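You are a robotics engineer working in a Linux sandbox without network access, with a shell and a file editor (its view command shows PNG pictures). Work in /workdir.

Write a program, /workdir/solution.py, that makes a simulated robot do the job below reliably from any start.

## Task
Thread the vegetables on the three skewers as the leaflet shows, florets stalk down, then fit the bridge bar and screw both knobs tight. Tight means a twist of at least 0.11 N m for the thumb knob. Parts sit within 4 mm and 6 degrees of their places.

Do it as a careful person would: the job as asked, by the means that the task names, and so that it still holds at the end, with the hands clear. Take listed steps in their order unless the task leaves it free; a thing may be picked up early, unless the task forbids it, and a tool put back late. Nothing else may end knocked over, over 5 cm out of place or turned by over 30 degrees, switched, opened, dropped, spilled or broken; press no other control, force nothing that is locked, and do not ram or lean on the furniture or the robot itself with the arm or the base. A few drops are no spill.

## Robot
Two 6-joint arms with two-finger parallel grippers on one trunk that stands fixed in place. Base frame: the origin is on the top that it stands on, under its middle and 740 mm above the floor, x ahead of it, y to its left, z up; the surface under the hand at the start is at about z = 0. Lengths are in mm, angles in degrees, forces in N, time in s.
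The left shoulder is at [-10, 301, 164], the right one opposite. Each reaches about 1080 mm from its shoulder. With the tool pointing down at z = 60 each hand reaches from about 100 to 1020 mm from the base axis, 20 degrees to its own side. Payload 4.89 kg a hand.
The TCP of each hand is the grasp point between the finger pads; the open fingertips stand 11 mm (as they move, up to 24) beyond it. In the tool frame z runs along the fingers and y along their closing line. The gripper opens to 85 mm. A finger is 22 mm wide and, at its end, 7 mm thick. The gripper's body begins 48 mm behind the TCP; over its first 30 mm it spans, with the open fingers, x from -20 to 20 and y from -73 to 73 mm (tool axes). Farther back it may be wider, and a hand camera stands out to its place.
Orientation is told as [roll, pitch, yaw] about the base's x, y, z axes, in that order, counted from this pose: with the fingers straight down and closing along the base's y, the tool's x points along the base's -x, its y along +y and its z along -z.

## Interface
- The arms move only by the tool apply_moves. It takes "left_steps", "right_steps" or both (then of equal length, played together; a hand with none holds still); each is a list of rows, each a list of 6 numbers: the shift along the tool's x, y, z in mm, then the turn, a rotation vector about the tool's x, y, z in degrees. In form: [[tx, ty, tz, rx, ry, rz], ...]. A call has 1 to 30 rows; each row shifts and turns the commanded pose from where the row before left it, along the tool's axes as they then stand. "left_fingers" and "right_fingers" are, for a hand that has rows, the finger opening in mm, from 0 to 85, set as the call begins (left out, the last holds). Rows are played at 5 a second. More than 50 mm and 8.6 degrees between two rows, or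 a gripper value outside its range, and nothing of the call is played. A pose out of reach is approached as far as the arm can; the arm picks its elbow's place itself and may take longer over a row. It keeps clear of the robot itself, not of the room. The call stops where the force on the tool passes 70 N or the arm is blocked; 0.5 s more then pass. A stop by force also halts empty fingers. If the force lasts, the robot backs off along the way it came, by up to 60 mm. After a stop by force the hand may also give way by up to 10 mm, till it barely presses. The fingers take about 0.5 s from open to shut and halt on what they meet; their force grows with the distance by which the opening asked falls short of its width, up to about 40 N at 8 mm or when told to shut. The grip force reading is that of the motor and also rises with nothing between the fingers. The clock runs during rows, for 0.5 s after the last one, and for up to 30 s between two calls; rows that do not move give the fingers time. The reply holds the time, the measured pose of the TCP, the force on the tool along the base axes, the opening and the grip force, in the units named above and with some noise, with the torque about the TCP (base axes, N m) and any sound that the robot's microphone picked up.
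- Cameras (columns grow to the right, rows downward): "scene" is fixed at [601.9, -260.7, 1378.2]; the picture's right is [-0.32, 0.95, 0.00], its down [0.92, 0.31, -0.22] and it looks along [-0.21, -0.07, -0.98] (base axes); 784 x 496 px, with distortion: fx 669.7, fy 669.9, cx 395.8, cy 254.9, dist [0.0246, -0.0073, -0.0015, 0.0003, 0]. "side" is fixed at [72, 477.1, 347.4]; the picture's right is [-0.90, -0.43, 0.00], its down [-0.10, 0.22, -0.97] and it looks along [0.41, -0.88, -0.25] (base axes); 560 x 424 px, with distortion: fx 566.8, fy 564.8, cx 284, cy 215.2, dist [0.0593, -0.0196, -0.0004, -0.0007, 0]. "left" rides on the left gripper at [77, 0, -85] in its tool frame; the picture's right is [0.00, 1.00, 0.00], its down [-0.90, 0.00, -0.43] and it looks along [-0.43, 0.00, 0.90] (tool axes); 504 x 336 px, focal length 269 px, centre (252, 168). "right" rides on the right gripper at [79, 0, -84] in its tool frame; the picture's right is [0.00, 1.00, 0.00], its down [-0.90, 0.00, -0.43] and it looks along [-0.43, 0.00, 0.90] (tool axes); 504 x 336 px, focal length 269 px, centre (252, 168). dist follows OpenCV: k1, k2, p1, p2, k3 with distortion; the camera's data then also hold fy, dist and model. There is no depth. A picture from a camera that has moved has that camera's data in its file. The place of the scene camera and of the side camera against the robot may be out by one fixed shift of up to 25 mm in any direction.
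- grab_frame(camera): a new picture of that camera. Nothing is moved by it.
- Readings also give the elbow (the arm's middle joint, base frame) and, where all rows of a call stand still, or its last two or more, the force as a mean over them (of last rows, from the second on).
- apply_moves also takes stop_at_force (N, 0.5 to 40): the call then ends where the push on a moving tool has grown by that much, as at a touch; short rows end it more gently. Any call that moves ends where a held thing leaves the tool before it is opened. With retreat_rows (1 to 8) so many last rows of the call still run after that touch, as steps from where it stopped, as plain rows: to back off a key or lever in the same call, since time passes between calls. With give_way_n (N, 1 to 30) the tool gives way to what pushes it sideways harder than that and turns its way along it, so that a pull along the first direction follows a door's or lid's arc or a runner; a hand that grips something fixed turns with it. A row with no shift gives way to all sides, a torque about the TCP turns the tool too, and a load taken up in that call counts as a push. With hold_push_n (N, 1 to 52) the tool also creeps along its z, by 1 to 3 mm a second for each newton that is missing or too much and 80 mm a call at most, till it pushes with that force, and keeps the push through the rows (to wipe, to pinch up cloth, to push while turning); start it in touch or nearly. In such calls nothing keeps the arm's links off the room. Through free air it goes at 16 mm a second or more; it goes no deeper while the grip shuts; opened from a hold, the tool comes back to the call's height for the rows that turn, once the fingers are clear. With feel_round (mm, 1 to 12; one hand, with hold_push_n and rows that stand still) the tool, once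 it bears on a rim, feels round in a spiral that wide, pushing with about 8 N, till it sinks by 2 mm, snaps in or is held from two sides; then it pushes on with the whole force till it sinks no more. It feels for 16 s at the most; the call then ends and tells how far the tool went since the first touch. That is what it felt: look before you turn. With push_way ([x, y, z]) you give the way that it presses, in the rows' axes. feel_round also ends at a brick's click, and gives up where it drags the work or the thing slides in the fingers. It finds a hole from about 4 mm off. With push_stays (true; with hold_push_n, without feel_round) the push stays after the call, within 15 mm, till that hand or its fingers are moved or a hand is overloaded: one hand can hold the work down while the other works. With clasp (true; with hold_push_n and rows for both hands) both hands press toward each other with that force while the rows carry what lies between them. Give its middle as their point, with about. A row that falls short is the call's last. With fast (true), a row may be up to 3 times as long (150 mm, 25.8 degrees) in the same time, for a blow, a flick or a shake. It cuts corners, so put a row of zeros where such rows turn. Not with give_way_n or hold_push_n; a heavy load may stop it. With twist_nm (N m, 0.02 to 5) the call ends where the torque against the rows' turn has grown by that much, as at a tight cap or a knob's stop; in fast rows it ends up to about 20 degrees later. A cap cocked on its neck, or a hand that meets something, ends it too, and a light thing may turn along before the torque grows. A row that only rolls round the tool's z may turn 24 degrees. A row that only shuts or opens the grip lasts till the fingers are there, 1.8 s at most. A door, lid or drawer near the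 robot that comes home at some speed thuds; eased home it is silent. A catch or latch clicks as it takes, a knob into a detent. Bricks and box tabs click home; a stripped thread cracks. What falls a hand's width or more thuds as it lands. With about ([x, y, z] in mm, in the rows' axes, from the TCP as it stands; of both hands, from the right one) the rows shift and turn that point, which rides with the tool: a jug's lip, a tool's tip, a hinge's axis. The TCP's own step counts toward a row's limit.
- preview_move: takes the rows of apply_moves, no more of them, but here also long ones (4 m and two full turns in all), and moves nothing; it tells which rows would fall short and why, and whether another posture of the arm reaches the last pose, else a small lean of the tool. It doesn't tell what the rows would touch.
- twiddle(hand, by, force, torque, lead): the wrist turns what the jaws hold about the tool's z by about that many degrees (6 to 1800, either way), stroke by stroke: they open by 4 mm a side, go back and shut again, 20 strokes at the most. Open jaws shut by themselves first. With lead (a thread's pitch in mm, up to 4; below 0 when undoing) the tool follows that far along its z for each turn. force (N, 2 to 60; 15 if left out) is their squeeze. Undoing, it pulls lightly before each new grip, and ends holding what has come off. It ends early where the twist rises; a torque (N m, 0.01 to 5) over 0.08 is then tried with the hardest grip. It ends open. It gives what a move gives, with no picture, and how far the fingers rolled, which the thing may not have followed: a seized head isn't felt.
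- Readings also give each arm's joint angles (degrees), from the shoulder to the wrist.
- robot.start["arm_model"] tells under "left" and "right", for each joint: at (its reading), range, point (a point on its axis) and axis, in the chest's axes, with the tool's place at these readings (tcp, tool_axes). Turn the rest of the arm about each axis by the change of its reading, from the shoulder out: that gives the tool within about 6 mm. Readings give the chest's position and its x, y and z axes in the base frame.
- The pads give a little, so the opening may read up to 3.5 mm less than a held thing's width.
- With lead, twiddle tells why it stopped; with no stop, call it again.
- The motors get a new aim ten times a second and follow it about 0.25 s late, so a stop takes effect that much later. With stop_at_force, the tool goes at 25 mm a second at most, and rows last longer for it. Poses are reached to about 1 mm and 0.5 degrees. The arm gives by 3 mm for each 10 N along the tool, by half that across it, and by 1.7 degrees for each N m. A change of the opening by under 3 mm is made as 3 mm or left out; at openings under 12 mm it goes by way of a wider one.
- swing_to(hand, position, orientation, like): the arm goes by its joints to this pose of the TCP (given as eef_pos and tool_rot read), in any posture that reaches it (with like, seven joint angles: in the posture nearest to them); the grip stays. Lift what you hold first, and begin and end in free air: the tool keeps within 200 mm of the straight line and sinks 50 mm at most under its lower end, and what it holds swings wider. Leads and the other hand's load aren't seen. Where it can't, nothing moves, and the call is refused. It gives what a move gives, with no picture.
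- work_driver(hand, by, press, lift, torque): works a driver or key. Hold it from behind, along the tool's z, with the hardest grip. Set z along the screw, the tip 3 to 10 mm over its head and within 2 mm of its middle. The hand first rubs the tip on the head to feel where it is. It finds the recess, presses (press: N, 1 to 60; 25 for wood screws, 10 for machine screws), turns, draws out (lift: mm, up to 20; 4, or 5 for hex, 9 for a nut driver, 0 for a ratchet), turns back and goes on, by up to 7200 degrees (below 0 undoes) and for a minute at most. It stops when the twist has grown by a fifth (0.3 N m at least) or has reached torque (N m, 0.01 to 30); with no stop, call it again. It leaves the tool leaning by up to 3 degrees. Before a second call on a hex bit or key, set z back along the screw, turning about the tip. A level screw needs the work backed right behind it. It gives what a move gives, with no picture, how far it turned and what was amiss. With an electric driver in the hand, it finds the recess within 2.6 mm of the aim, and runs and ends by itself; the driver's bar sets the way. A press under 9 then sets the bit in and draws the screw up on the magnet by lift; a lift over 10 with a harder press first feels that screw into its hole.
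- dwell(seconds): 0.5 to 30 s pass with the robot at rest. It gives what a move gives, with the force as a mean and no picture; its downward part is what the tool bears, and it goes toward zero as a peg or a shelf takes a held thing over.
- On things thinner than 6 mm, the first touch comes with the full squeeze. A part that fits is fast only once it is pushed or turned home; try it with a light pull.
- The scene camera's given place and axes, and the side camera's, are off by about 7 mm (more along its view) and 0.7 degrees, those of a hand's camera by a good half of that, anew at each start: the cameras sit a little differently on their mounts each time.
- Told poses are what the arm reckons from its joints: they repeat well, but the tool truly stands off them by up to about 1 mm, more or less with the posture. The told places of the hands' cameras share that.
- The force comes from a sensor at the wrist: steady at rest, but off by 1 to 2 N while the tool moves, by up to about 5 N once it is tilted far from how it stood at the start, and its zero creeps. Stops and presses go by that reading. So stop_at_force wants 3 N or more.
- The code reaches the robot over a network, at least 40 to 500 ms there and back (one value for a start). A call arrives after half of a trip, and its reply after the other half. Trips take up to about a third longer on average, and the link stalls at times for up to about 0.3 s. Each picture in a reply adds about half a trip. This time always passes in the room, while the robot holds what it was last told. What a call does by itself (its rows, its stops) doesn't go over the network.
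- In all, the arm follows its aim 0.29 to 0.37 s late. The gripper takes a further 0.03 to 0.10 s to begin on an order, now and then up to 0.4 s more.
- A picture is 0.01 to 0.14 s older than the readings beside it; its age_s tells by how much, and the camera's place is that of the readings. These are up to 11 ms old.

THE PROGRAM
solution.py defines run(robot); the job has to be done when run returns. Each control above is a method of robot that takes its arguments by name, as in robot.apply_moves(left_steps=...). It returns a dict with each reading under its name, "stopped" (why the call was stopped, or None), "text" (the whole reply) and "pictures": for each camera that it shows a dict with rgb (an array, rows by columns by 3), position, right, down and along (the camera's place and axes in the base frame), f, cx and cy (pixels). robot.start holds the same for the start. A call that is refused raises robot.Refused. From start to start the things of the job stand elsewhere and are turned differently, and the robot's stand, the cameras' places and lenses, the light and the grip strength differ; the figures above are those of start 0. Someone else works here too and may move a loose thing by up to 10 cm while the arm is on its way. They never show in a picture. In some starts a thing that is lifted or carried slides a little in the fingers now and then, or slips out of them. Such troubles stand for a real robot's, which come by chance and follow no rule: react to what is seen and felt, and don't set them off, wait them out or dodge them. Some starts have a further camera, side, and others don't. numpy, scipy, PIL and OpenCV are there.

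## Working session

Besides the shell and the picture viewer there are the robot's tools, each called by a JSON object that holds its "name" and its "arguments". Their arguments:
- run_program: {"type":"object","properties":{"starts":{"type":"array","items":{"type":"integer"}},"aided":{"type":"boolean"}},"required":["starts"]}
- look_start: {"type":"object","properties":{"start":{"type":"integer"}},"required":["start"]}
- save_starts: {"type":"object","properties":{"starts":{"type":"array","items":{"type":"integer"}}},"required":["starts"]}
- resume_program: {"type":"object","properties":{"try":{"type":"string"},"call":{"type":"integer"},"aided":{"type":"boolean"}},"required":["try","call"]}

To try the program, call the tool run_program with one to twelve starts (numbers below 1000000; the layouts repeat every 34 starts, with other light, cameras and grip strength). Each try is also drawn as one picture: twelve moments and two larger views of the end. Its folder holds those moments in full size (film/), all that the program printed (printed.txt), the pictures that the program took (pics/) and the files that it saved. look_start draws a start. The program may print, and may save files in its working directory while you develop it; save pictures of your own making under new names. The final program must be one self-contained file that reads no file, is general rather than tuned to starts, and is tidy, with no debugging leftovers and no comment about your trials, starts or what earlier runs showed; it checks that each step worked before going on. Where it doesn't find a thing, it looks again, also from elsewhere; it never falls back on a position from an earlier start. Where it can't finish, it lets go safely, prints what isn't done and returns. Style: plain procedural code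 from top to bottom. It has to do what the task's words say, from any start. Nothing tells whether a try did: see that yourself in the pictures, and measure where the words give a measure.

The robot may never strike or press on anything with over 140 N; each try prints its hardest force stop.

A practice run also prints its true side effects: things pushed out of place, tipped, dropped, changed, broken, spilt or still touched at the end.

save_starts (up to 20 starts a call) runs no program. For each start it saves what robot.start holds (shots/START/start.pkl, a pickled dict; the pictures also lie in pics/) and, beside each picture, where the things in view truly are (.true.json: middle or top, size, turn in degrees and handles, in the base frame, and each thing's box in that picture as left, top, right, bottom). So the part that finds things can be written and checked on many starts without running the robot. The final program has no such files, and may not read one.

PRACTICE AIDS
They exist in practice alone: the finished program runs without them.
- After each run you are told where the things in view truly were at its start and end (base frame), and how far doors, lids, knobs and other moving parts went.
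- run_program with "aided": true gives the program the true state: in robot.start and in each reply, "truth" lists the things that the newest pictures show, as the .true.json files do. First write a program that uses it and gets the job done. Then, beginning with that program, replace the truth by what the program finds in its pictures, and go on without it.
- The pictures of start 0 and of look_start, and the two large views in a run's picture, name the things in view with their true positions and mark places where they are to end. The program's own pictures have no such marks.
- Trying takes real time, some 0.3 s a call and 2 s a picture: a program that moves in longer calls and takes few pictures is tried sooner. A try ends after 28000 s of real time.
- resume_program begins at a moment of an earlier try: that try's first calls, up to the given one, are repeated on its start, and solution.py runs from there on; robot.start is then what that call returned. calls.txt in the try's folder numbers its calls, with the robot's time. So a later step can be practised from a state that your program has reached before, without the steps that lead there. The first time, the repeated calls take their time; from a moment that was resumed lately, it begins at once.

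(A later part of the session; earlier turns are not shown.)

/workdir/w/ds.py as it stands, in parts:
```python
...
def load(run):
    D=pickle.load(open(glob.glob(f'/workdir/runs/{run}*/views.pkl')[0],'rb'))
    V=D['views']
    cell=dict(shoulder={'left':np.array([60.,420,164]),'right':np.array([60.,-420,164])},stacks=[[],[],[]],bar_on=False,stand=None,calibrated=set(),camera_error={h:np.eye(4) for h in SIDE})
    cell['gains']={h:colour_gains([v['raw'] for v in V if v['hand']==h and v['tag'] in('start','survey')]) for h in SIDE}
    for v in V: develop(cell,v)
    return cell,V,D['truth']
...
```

View /workdir/w/b.png

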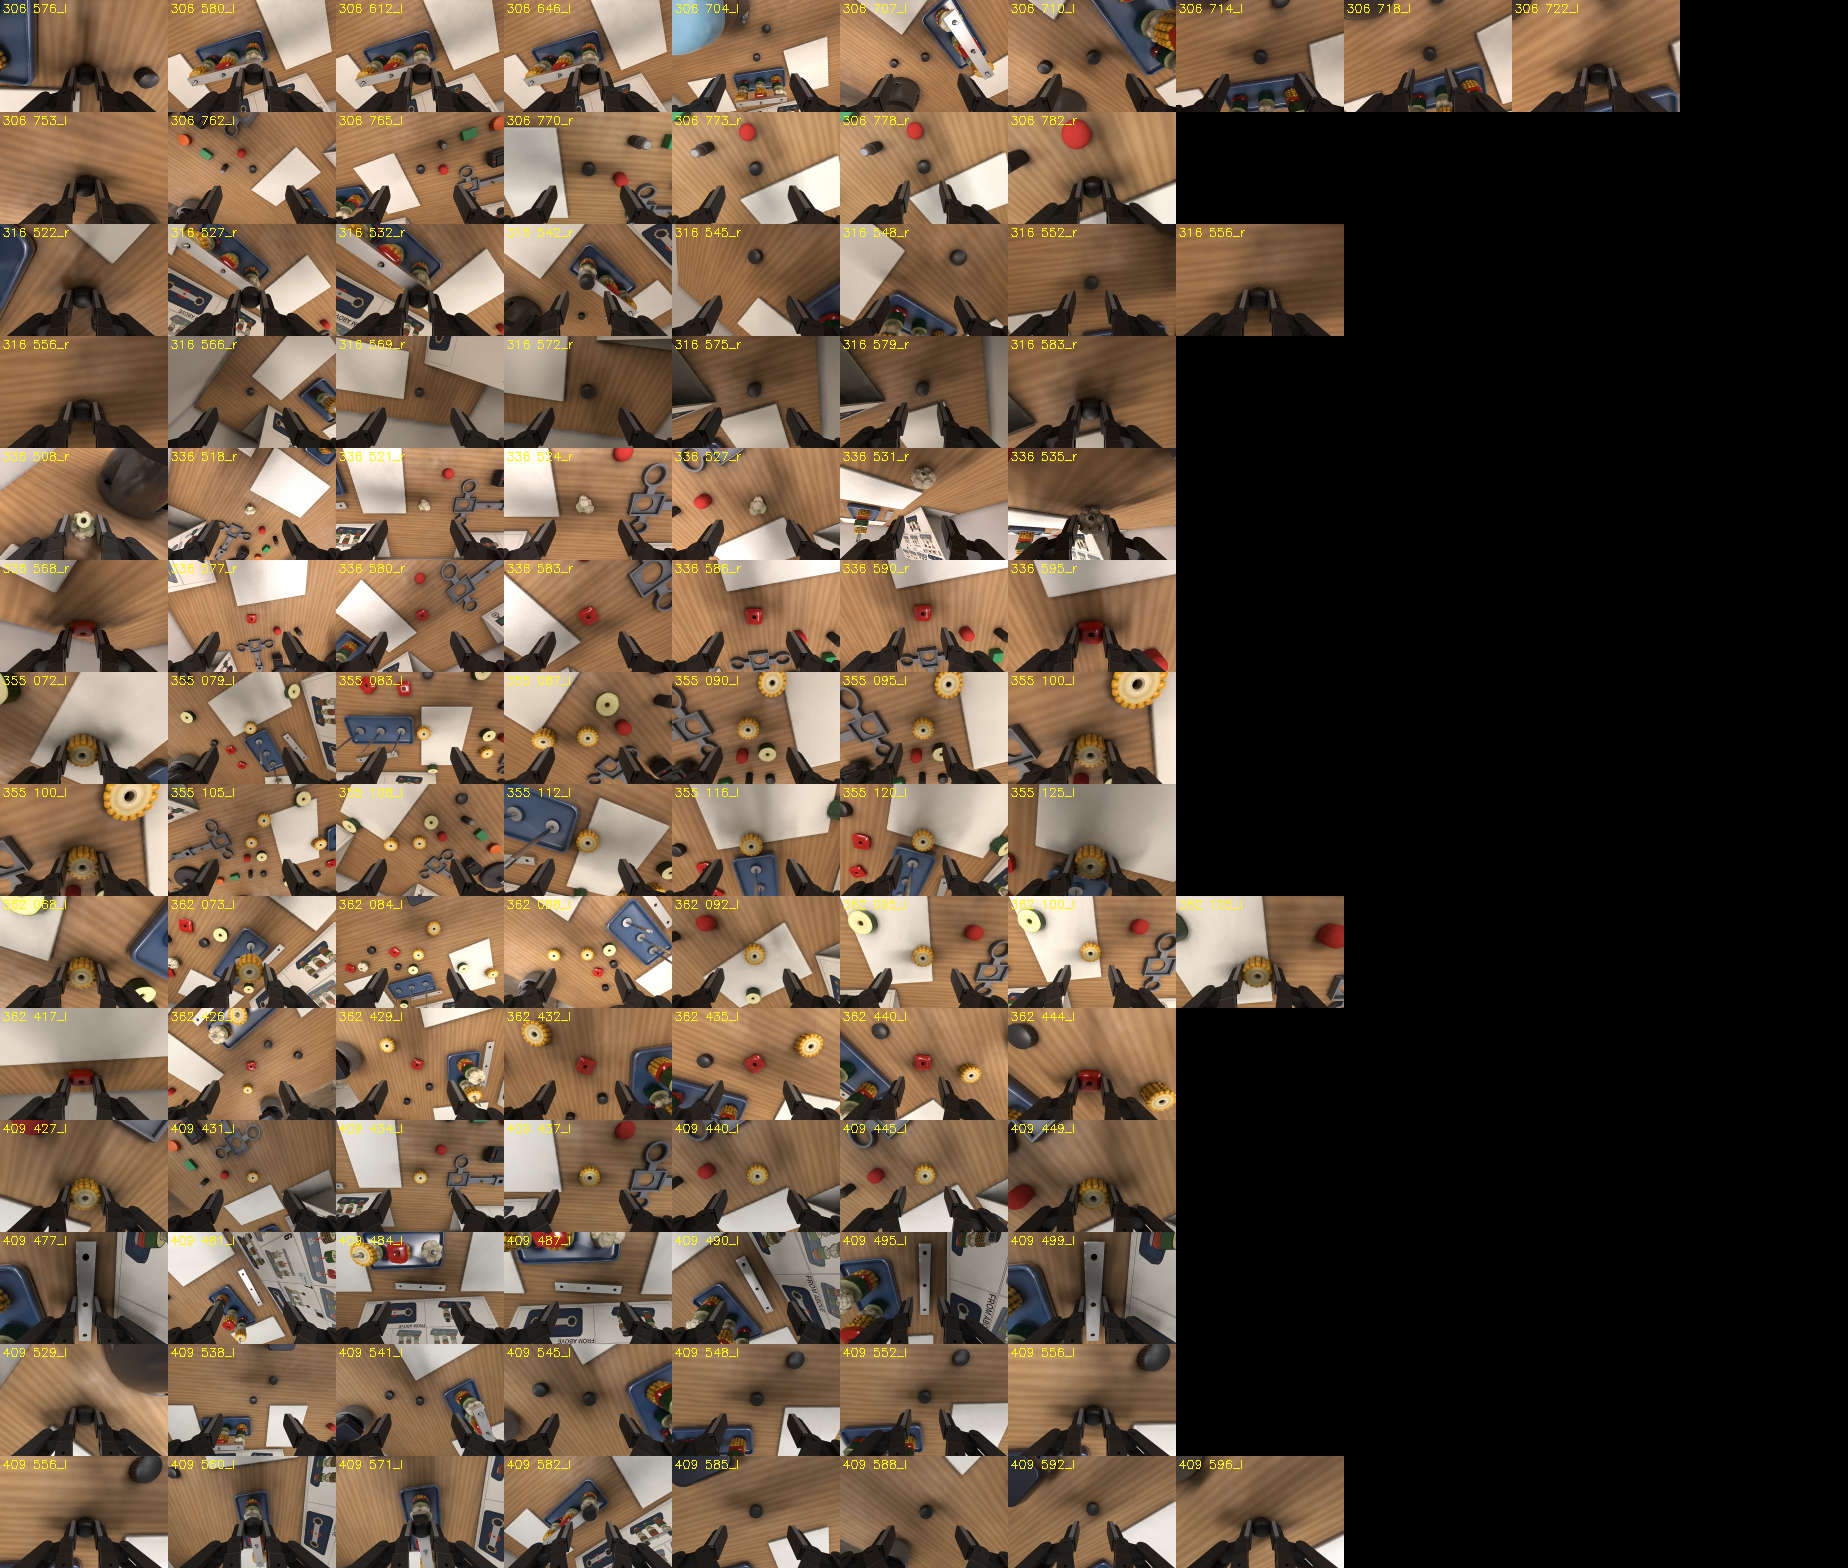

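```bash
cd /workdir && cat > w/t_end.py <<'E'
import glob,json,cv2,numpy as np,os,re
ST={'306':(351,-412,-101),'336':(370,-225,-89),'355':(328,-117,-91),'316':(380,-553,-90),'362':(372,-151,-91),'343':(342,-155,-98),
'409':(359,-169,-88),'1437':(388,-153,-90),'2050':(383,-550,-90),'521':(338,-128,-95),'7781':(377,-111,-89),'90217':(328,-117,-91)}
rows=[]
for s,(x,y,a) in ST.items():
    d=json.load(open('w/picks_%s.json'%s));F,p,t=d['F'],d['picks'],np.array(d['tcp'])
    ax=np.array([np.cos(np.radians(a)),np.sin(np.radians(a)),0])
    tiles=[]
    for off,z in ((0,52),(66,64),(-66,86)):
        P=np.array([x,y,z])+off*ax;best=[]
        for k in range(len(F)):
            j=json.load(open(F[k][:-3]+'json'));C=np.array([j['right'],j['down'],j['along']]);l=C@(P-np.array(j['position']))
            if l[2]<60: continue
            u=j['f']*l[:2]/l[2]+[j['cx'],j['cy']]
            if 25<u[0]<479 and 25<u[1]<311:
                w=np.array(j['position'])-P;el=np.degrees(np.arcsin(w[2]/np.linalg.norm(w)))
                best.append((k,u,l[2],el,j['f'],np.linalg.norm(w)))
        # first picture after the floret was let go: closest view straight over the skewer after the last floret pick of that layer
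        tiles.append(best)
    # the three 'just threaded' views
    row=[]
    for (off,z),best in zip(((0,52),(66,64),(-66,86)),tiles):
        P=np.array([x,y,z])+off*ax
        c=[b for b in best if np.linalg.norm(t[b[0],:2]-P[:2])<25 and 175<t[b[0],2]<195]
        ims=[]
        for k,u,dz,el,f,dist in c:
            im=cv2.imread(F[k]);r=f*32/dz
            M=np.array([[50/r,0,50-u[0]*50/r],[0,50/r,50-u[1]*50/r]])
            ims.append(cv2.warpAffine(im,M,(100,100),flags=cv2.INTER_CUBIC))
        row+=(ims+[np.zeros((100,100,3),'u1')]*6)[:6]
    r=np.hstack(row);cv2.putText(r,s,(2,12),0,.45,(0,255,255),1);rows.append(r)
cv2.imwrite('w/b.png',np.vstack(rows))
E
python3 w/t_end.py
```

```text
(no output)
```

View /workdir/w/b.png

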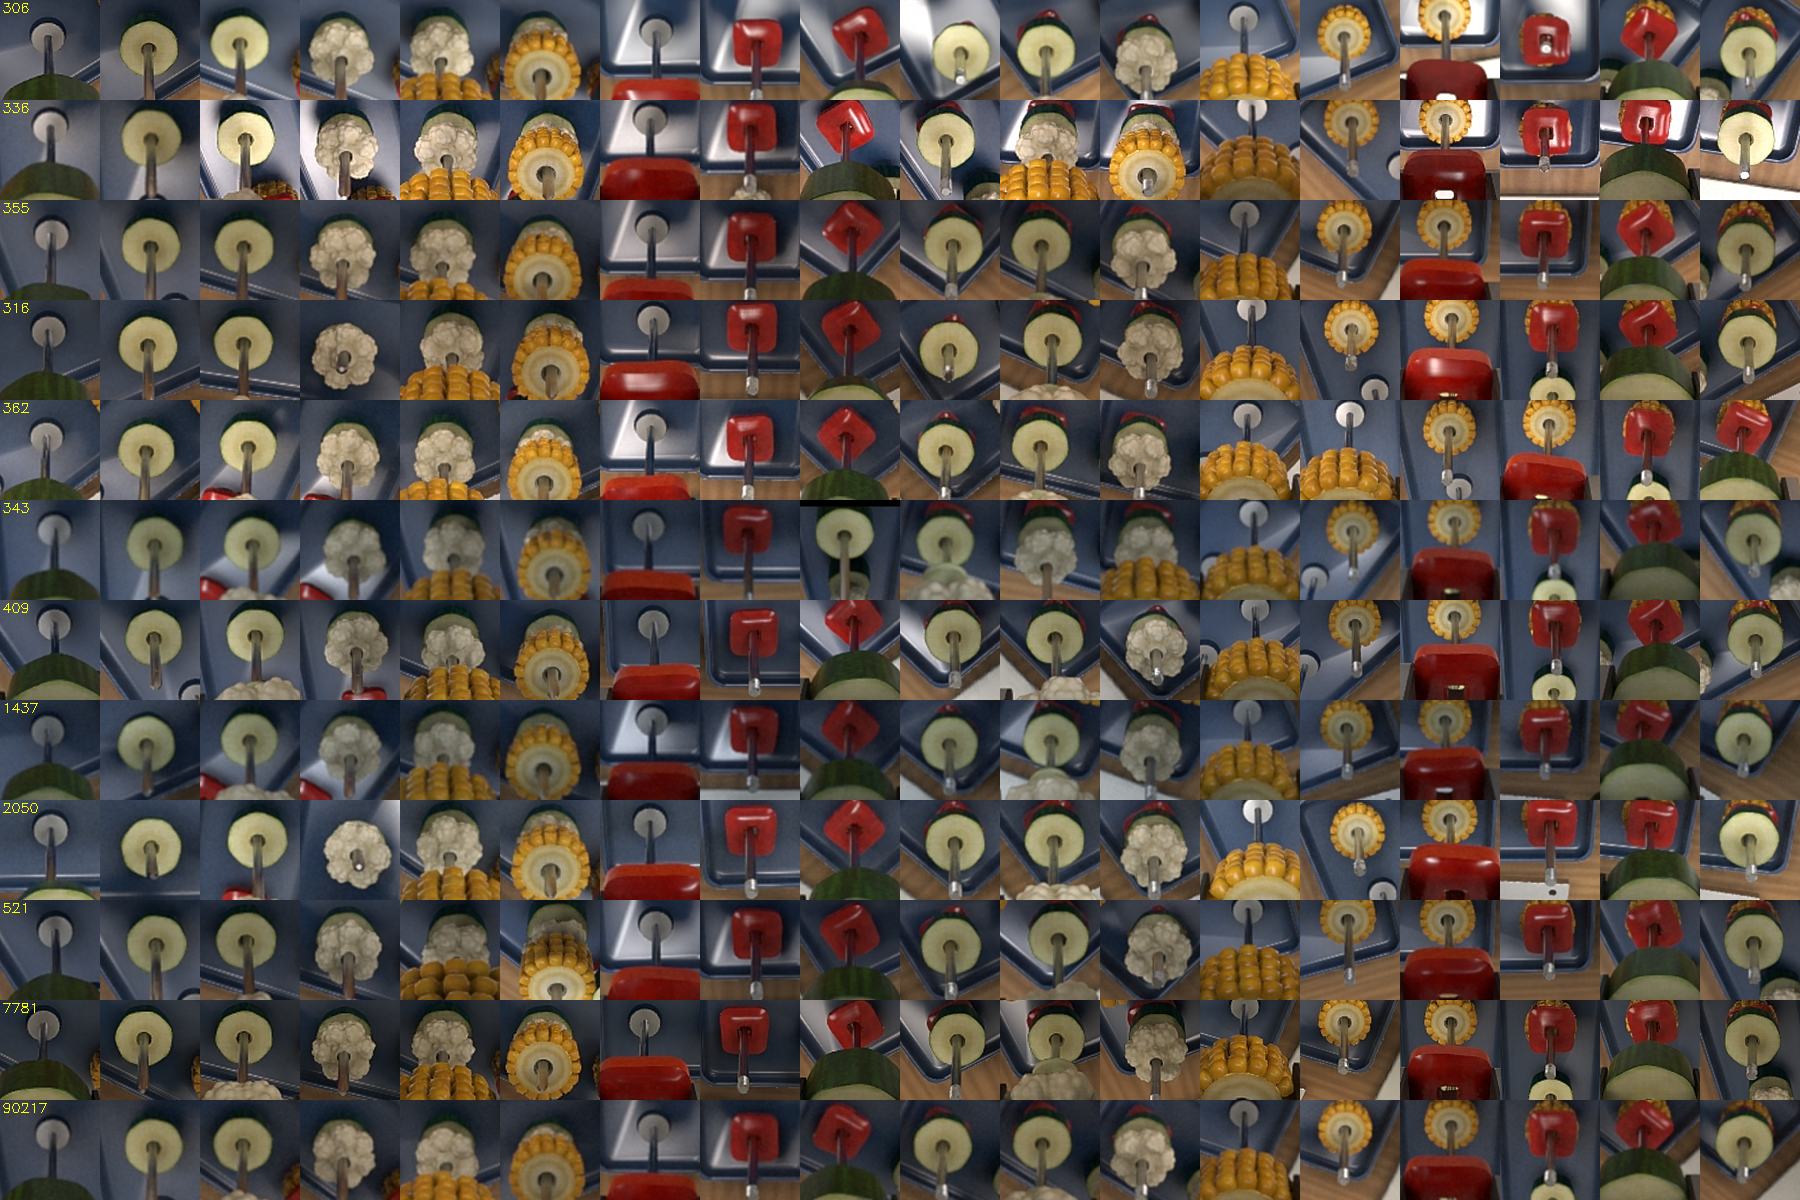

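```bash
cd /workdir && sed -i 's/for (off,z),best in zip(((0,52),(66,64),(-66,86)),tiles):/for (off,z),best in list(zip(((0,52),(66,64),(-66,86)),tiles))[2:]:/; s/row+=(ims+\[np.zeros((100,100,3),.u1.)\]\*6)\[:6\]/row+=(ims[5:]+[np.zeros((100,100,3),"u1")]*7)[:7]/' w/t_end.py && python3 w/t_end.py && md5sum solution.py w/final_2.py && for r in runs/05[67]_start*; do md5sum $r/solution.py; done | cut -c1-32 | sort | uniq -c
```

```text
a1693ebb52efadee6c53a48642c7ff6d  solution.py
a1693ebb52efadee6c53a48642c7ff6d  w/final_2.py
     12 a1693ebb52efadee6c53a48642c7ff6d
```

View /workdir/w/b.png

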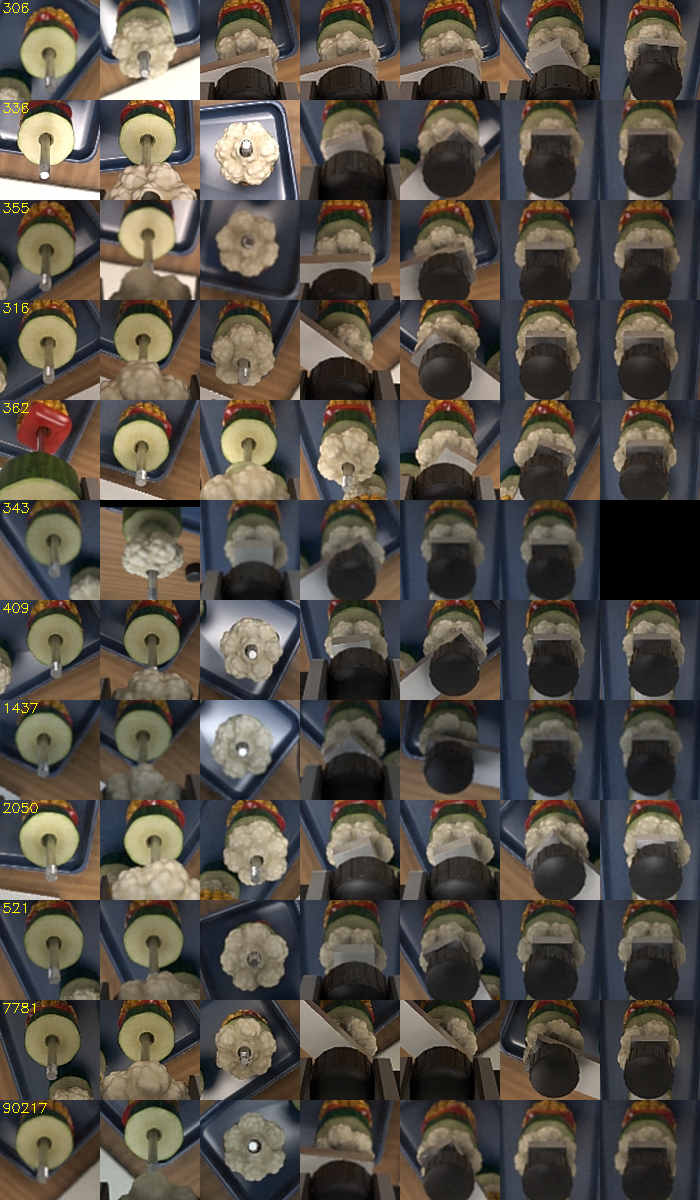

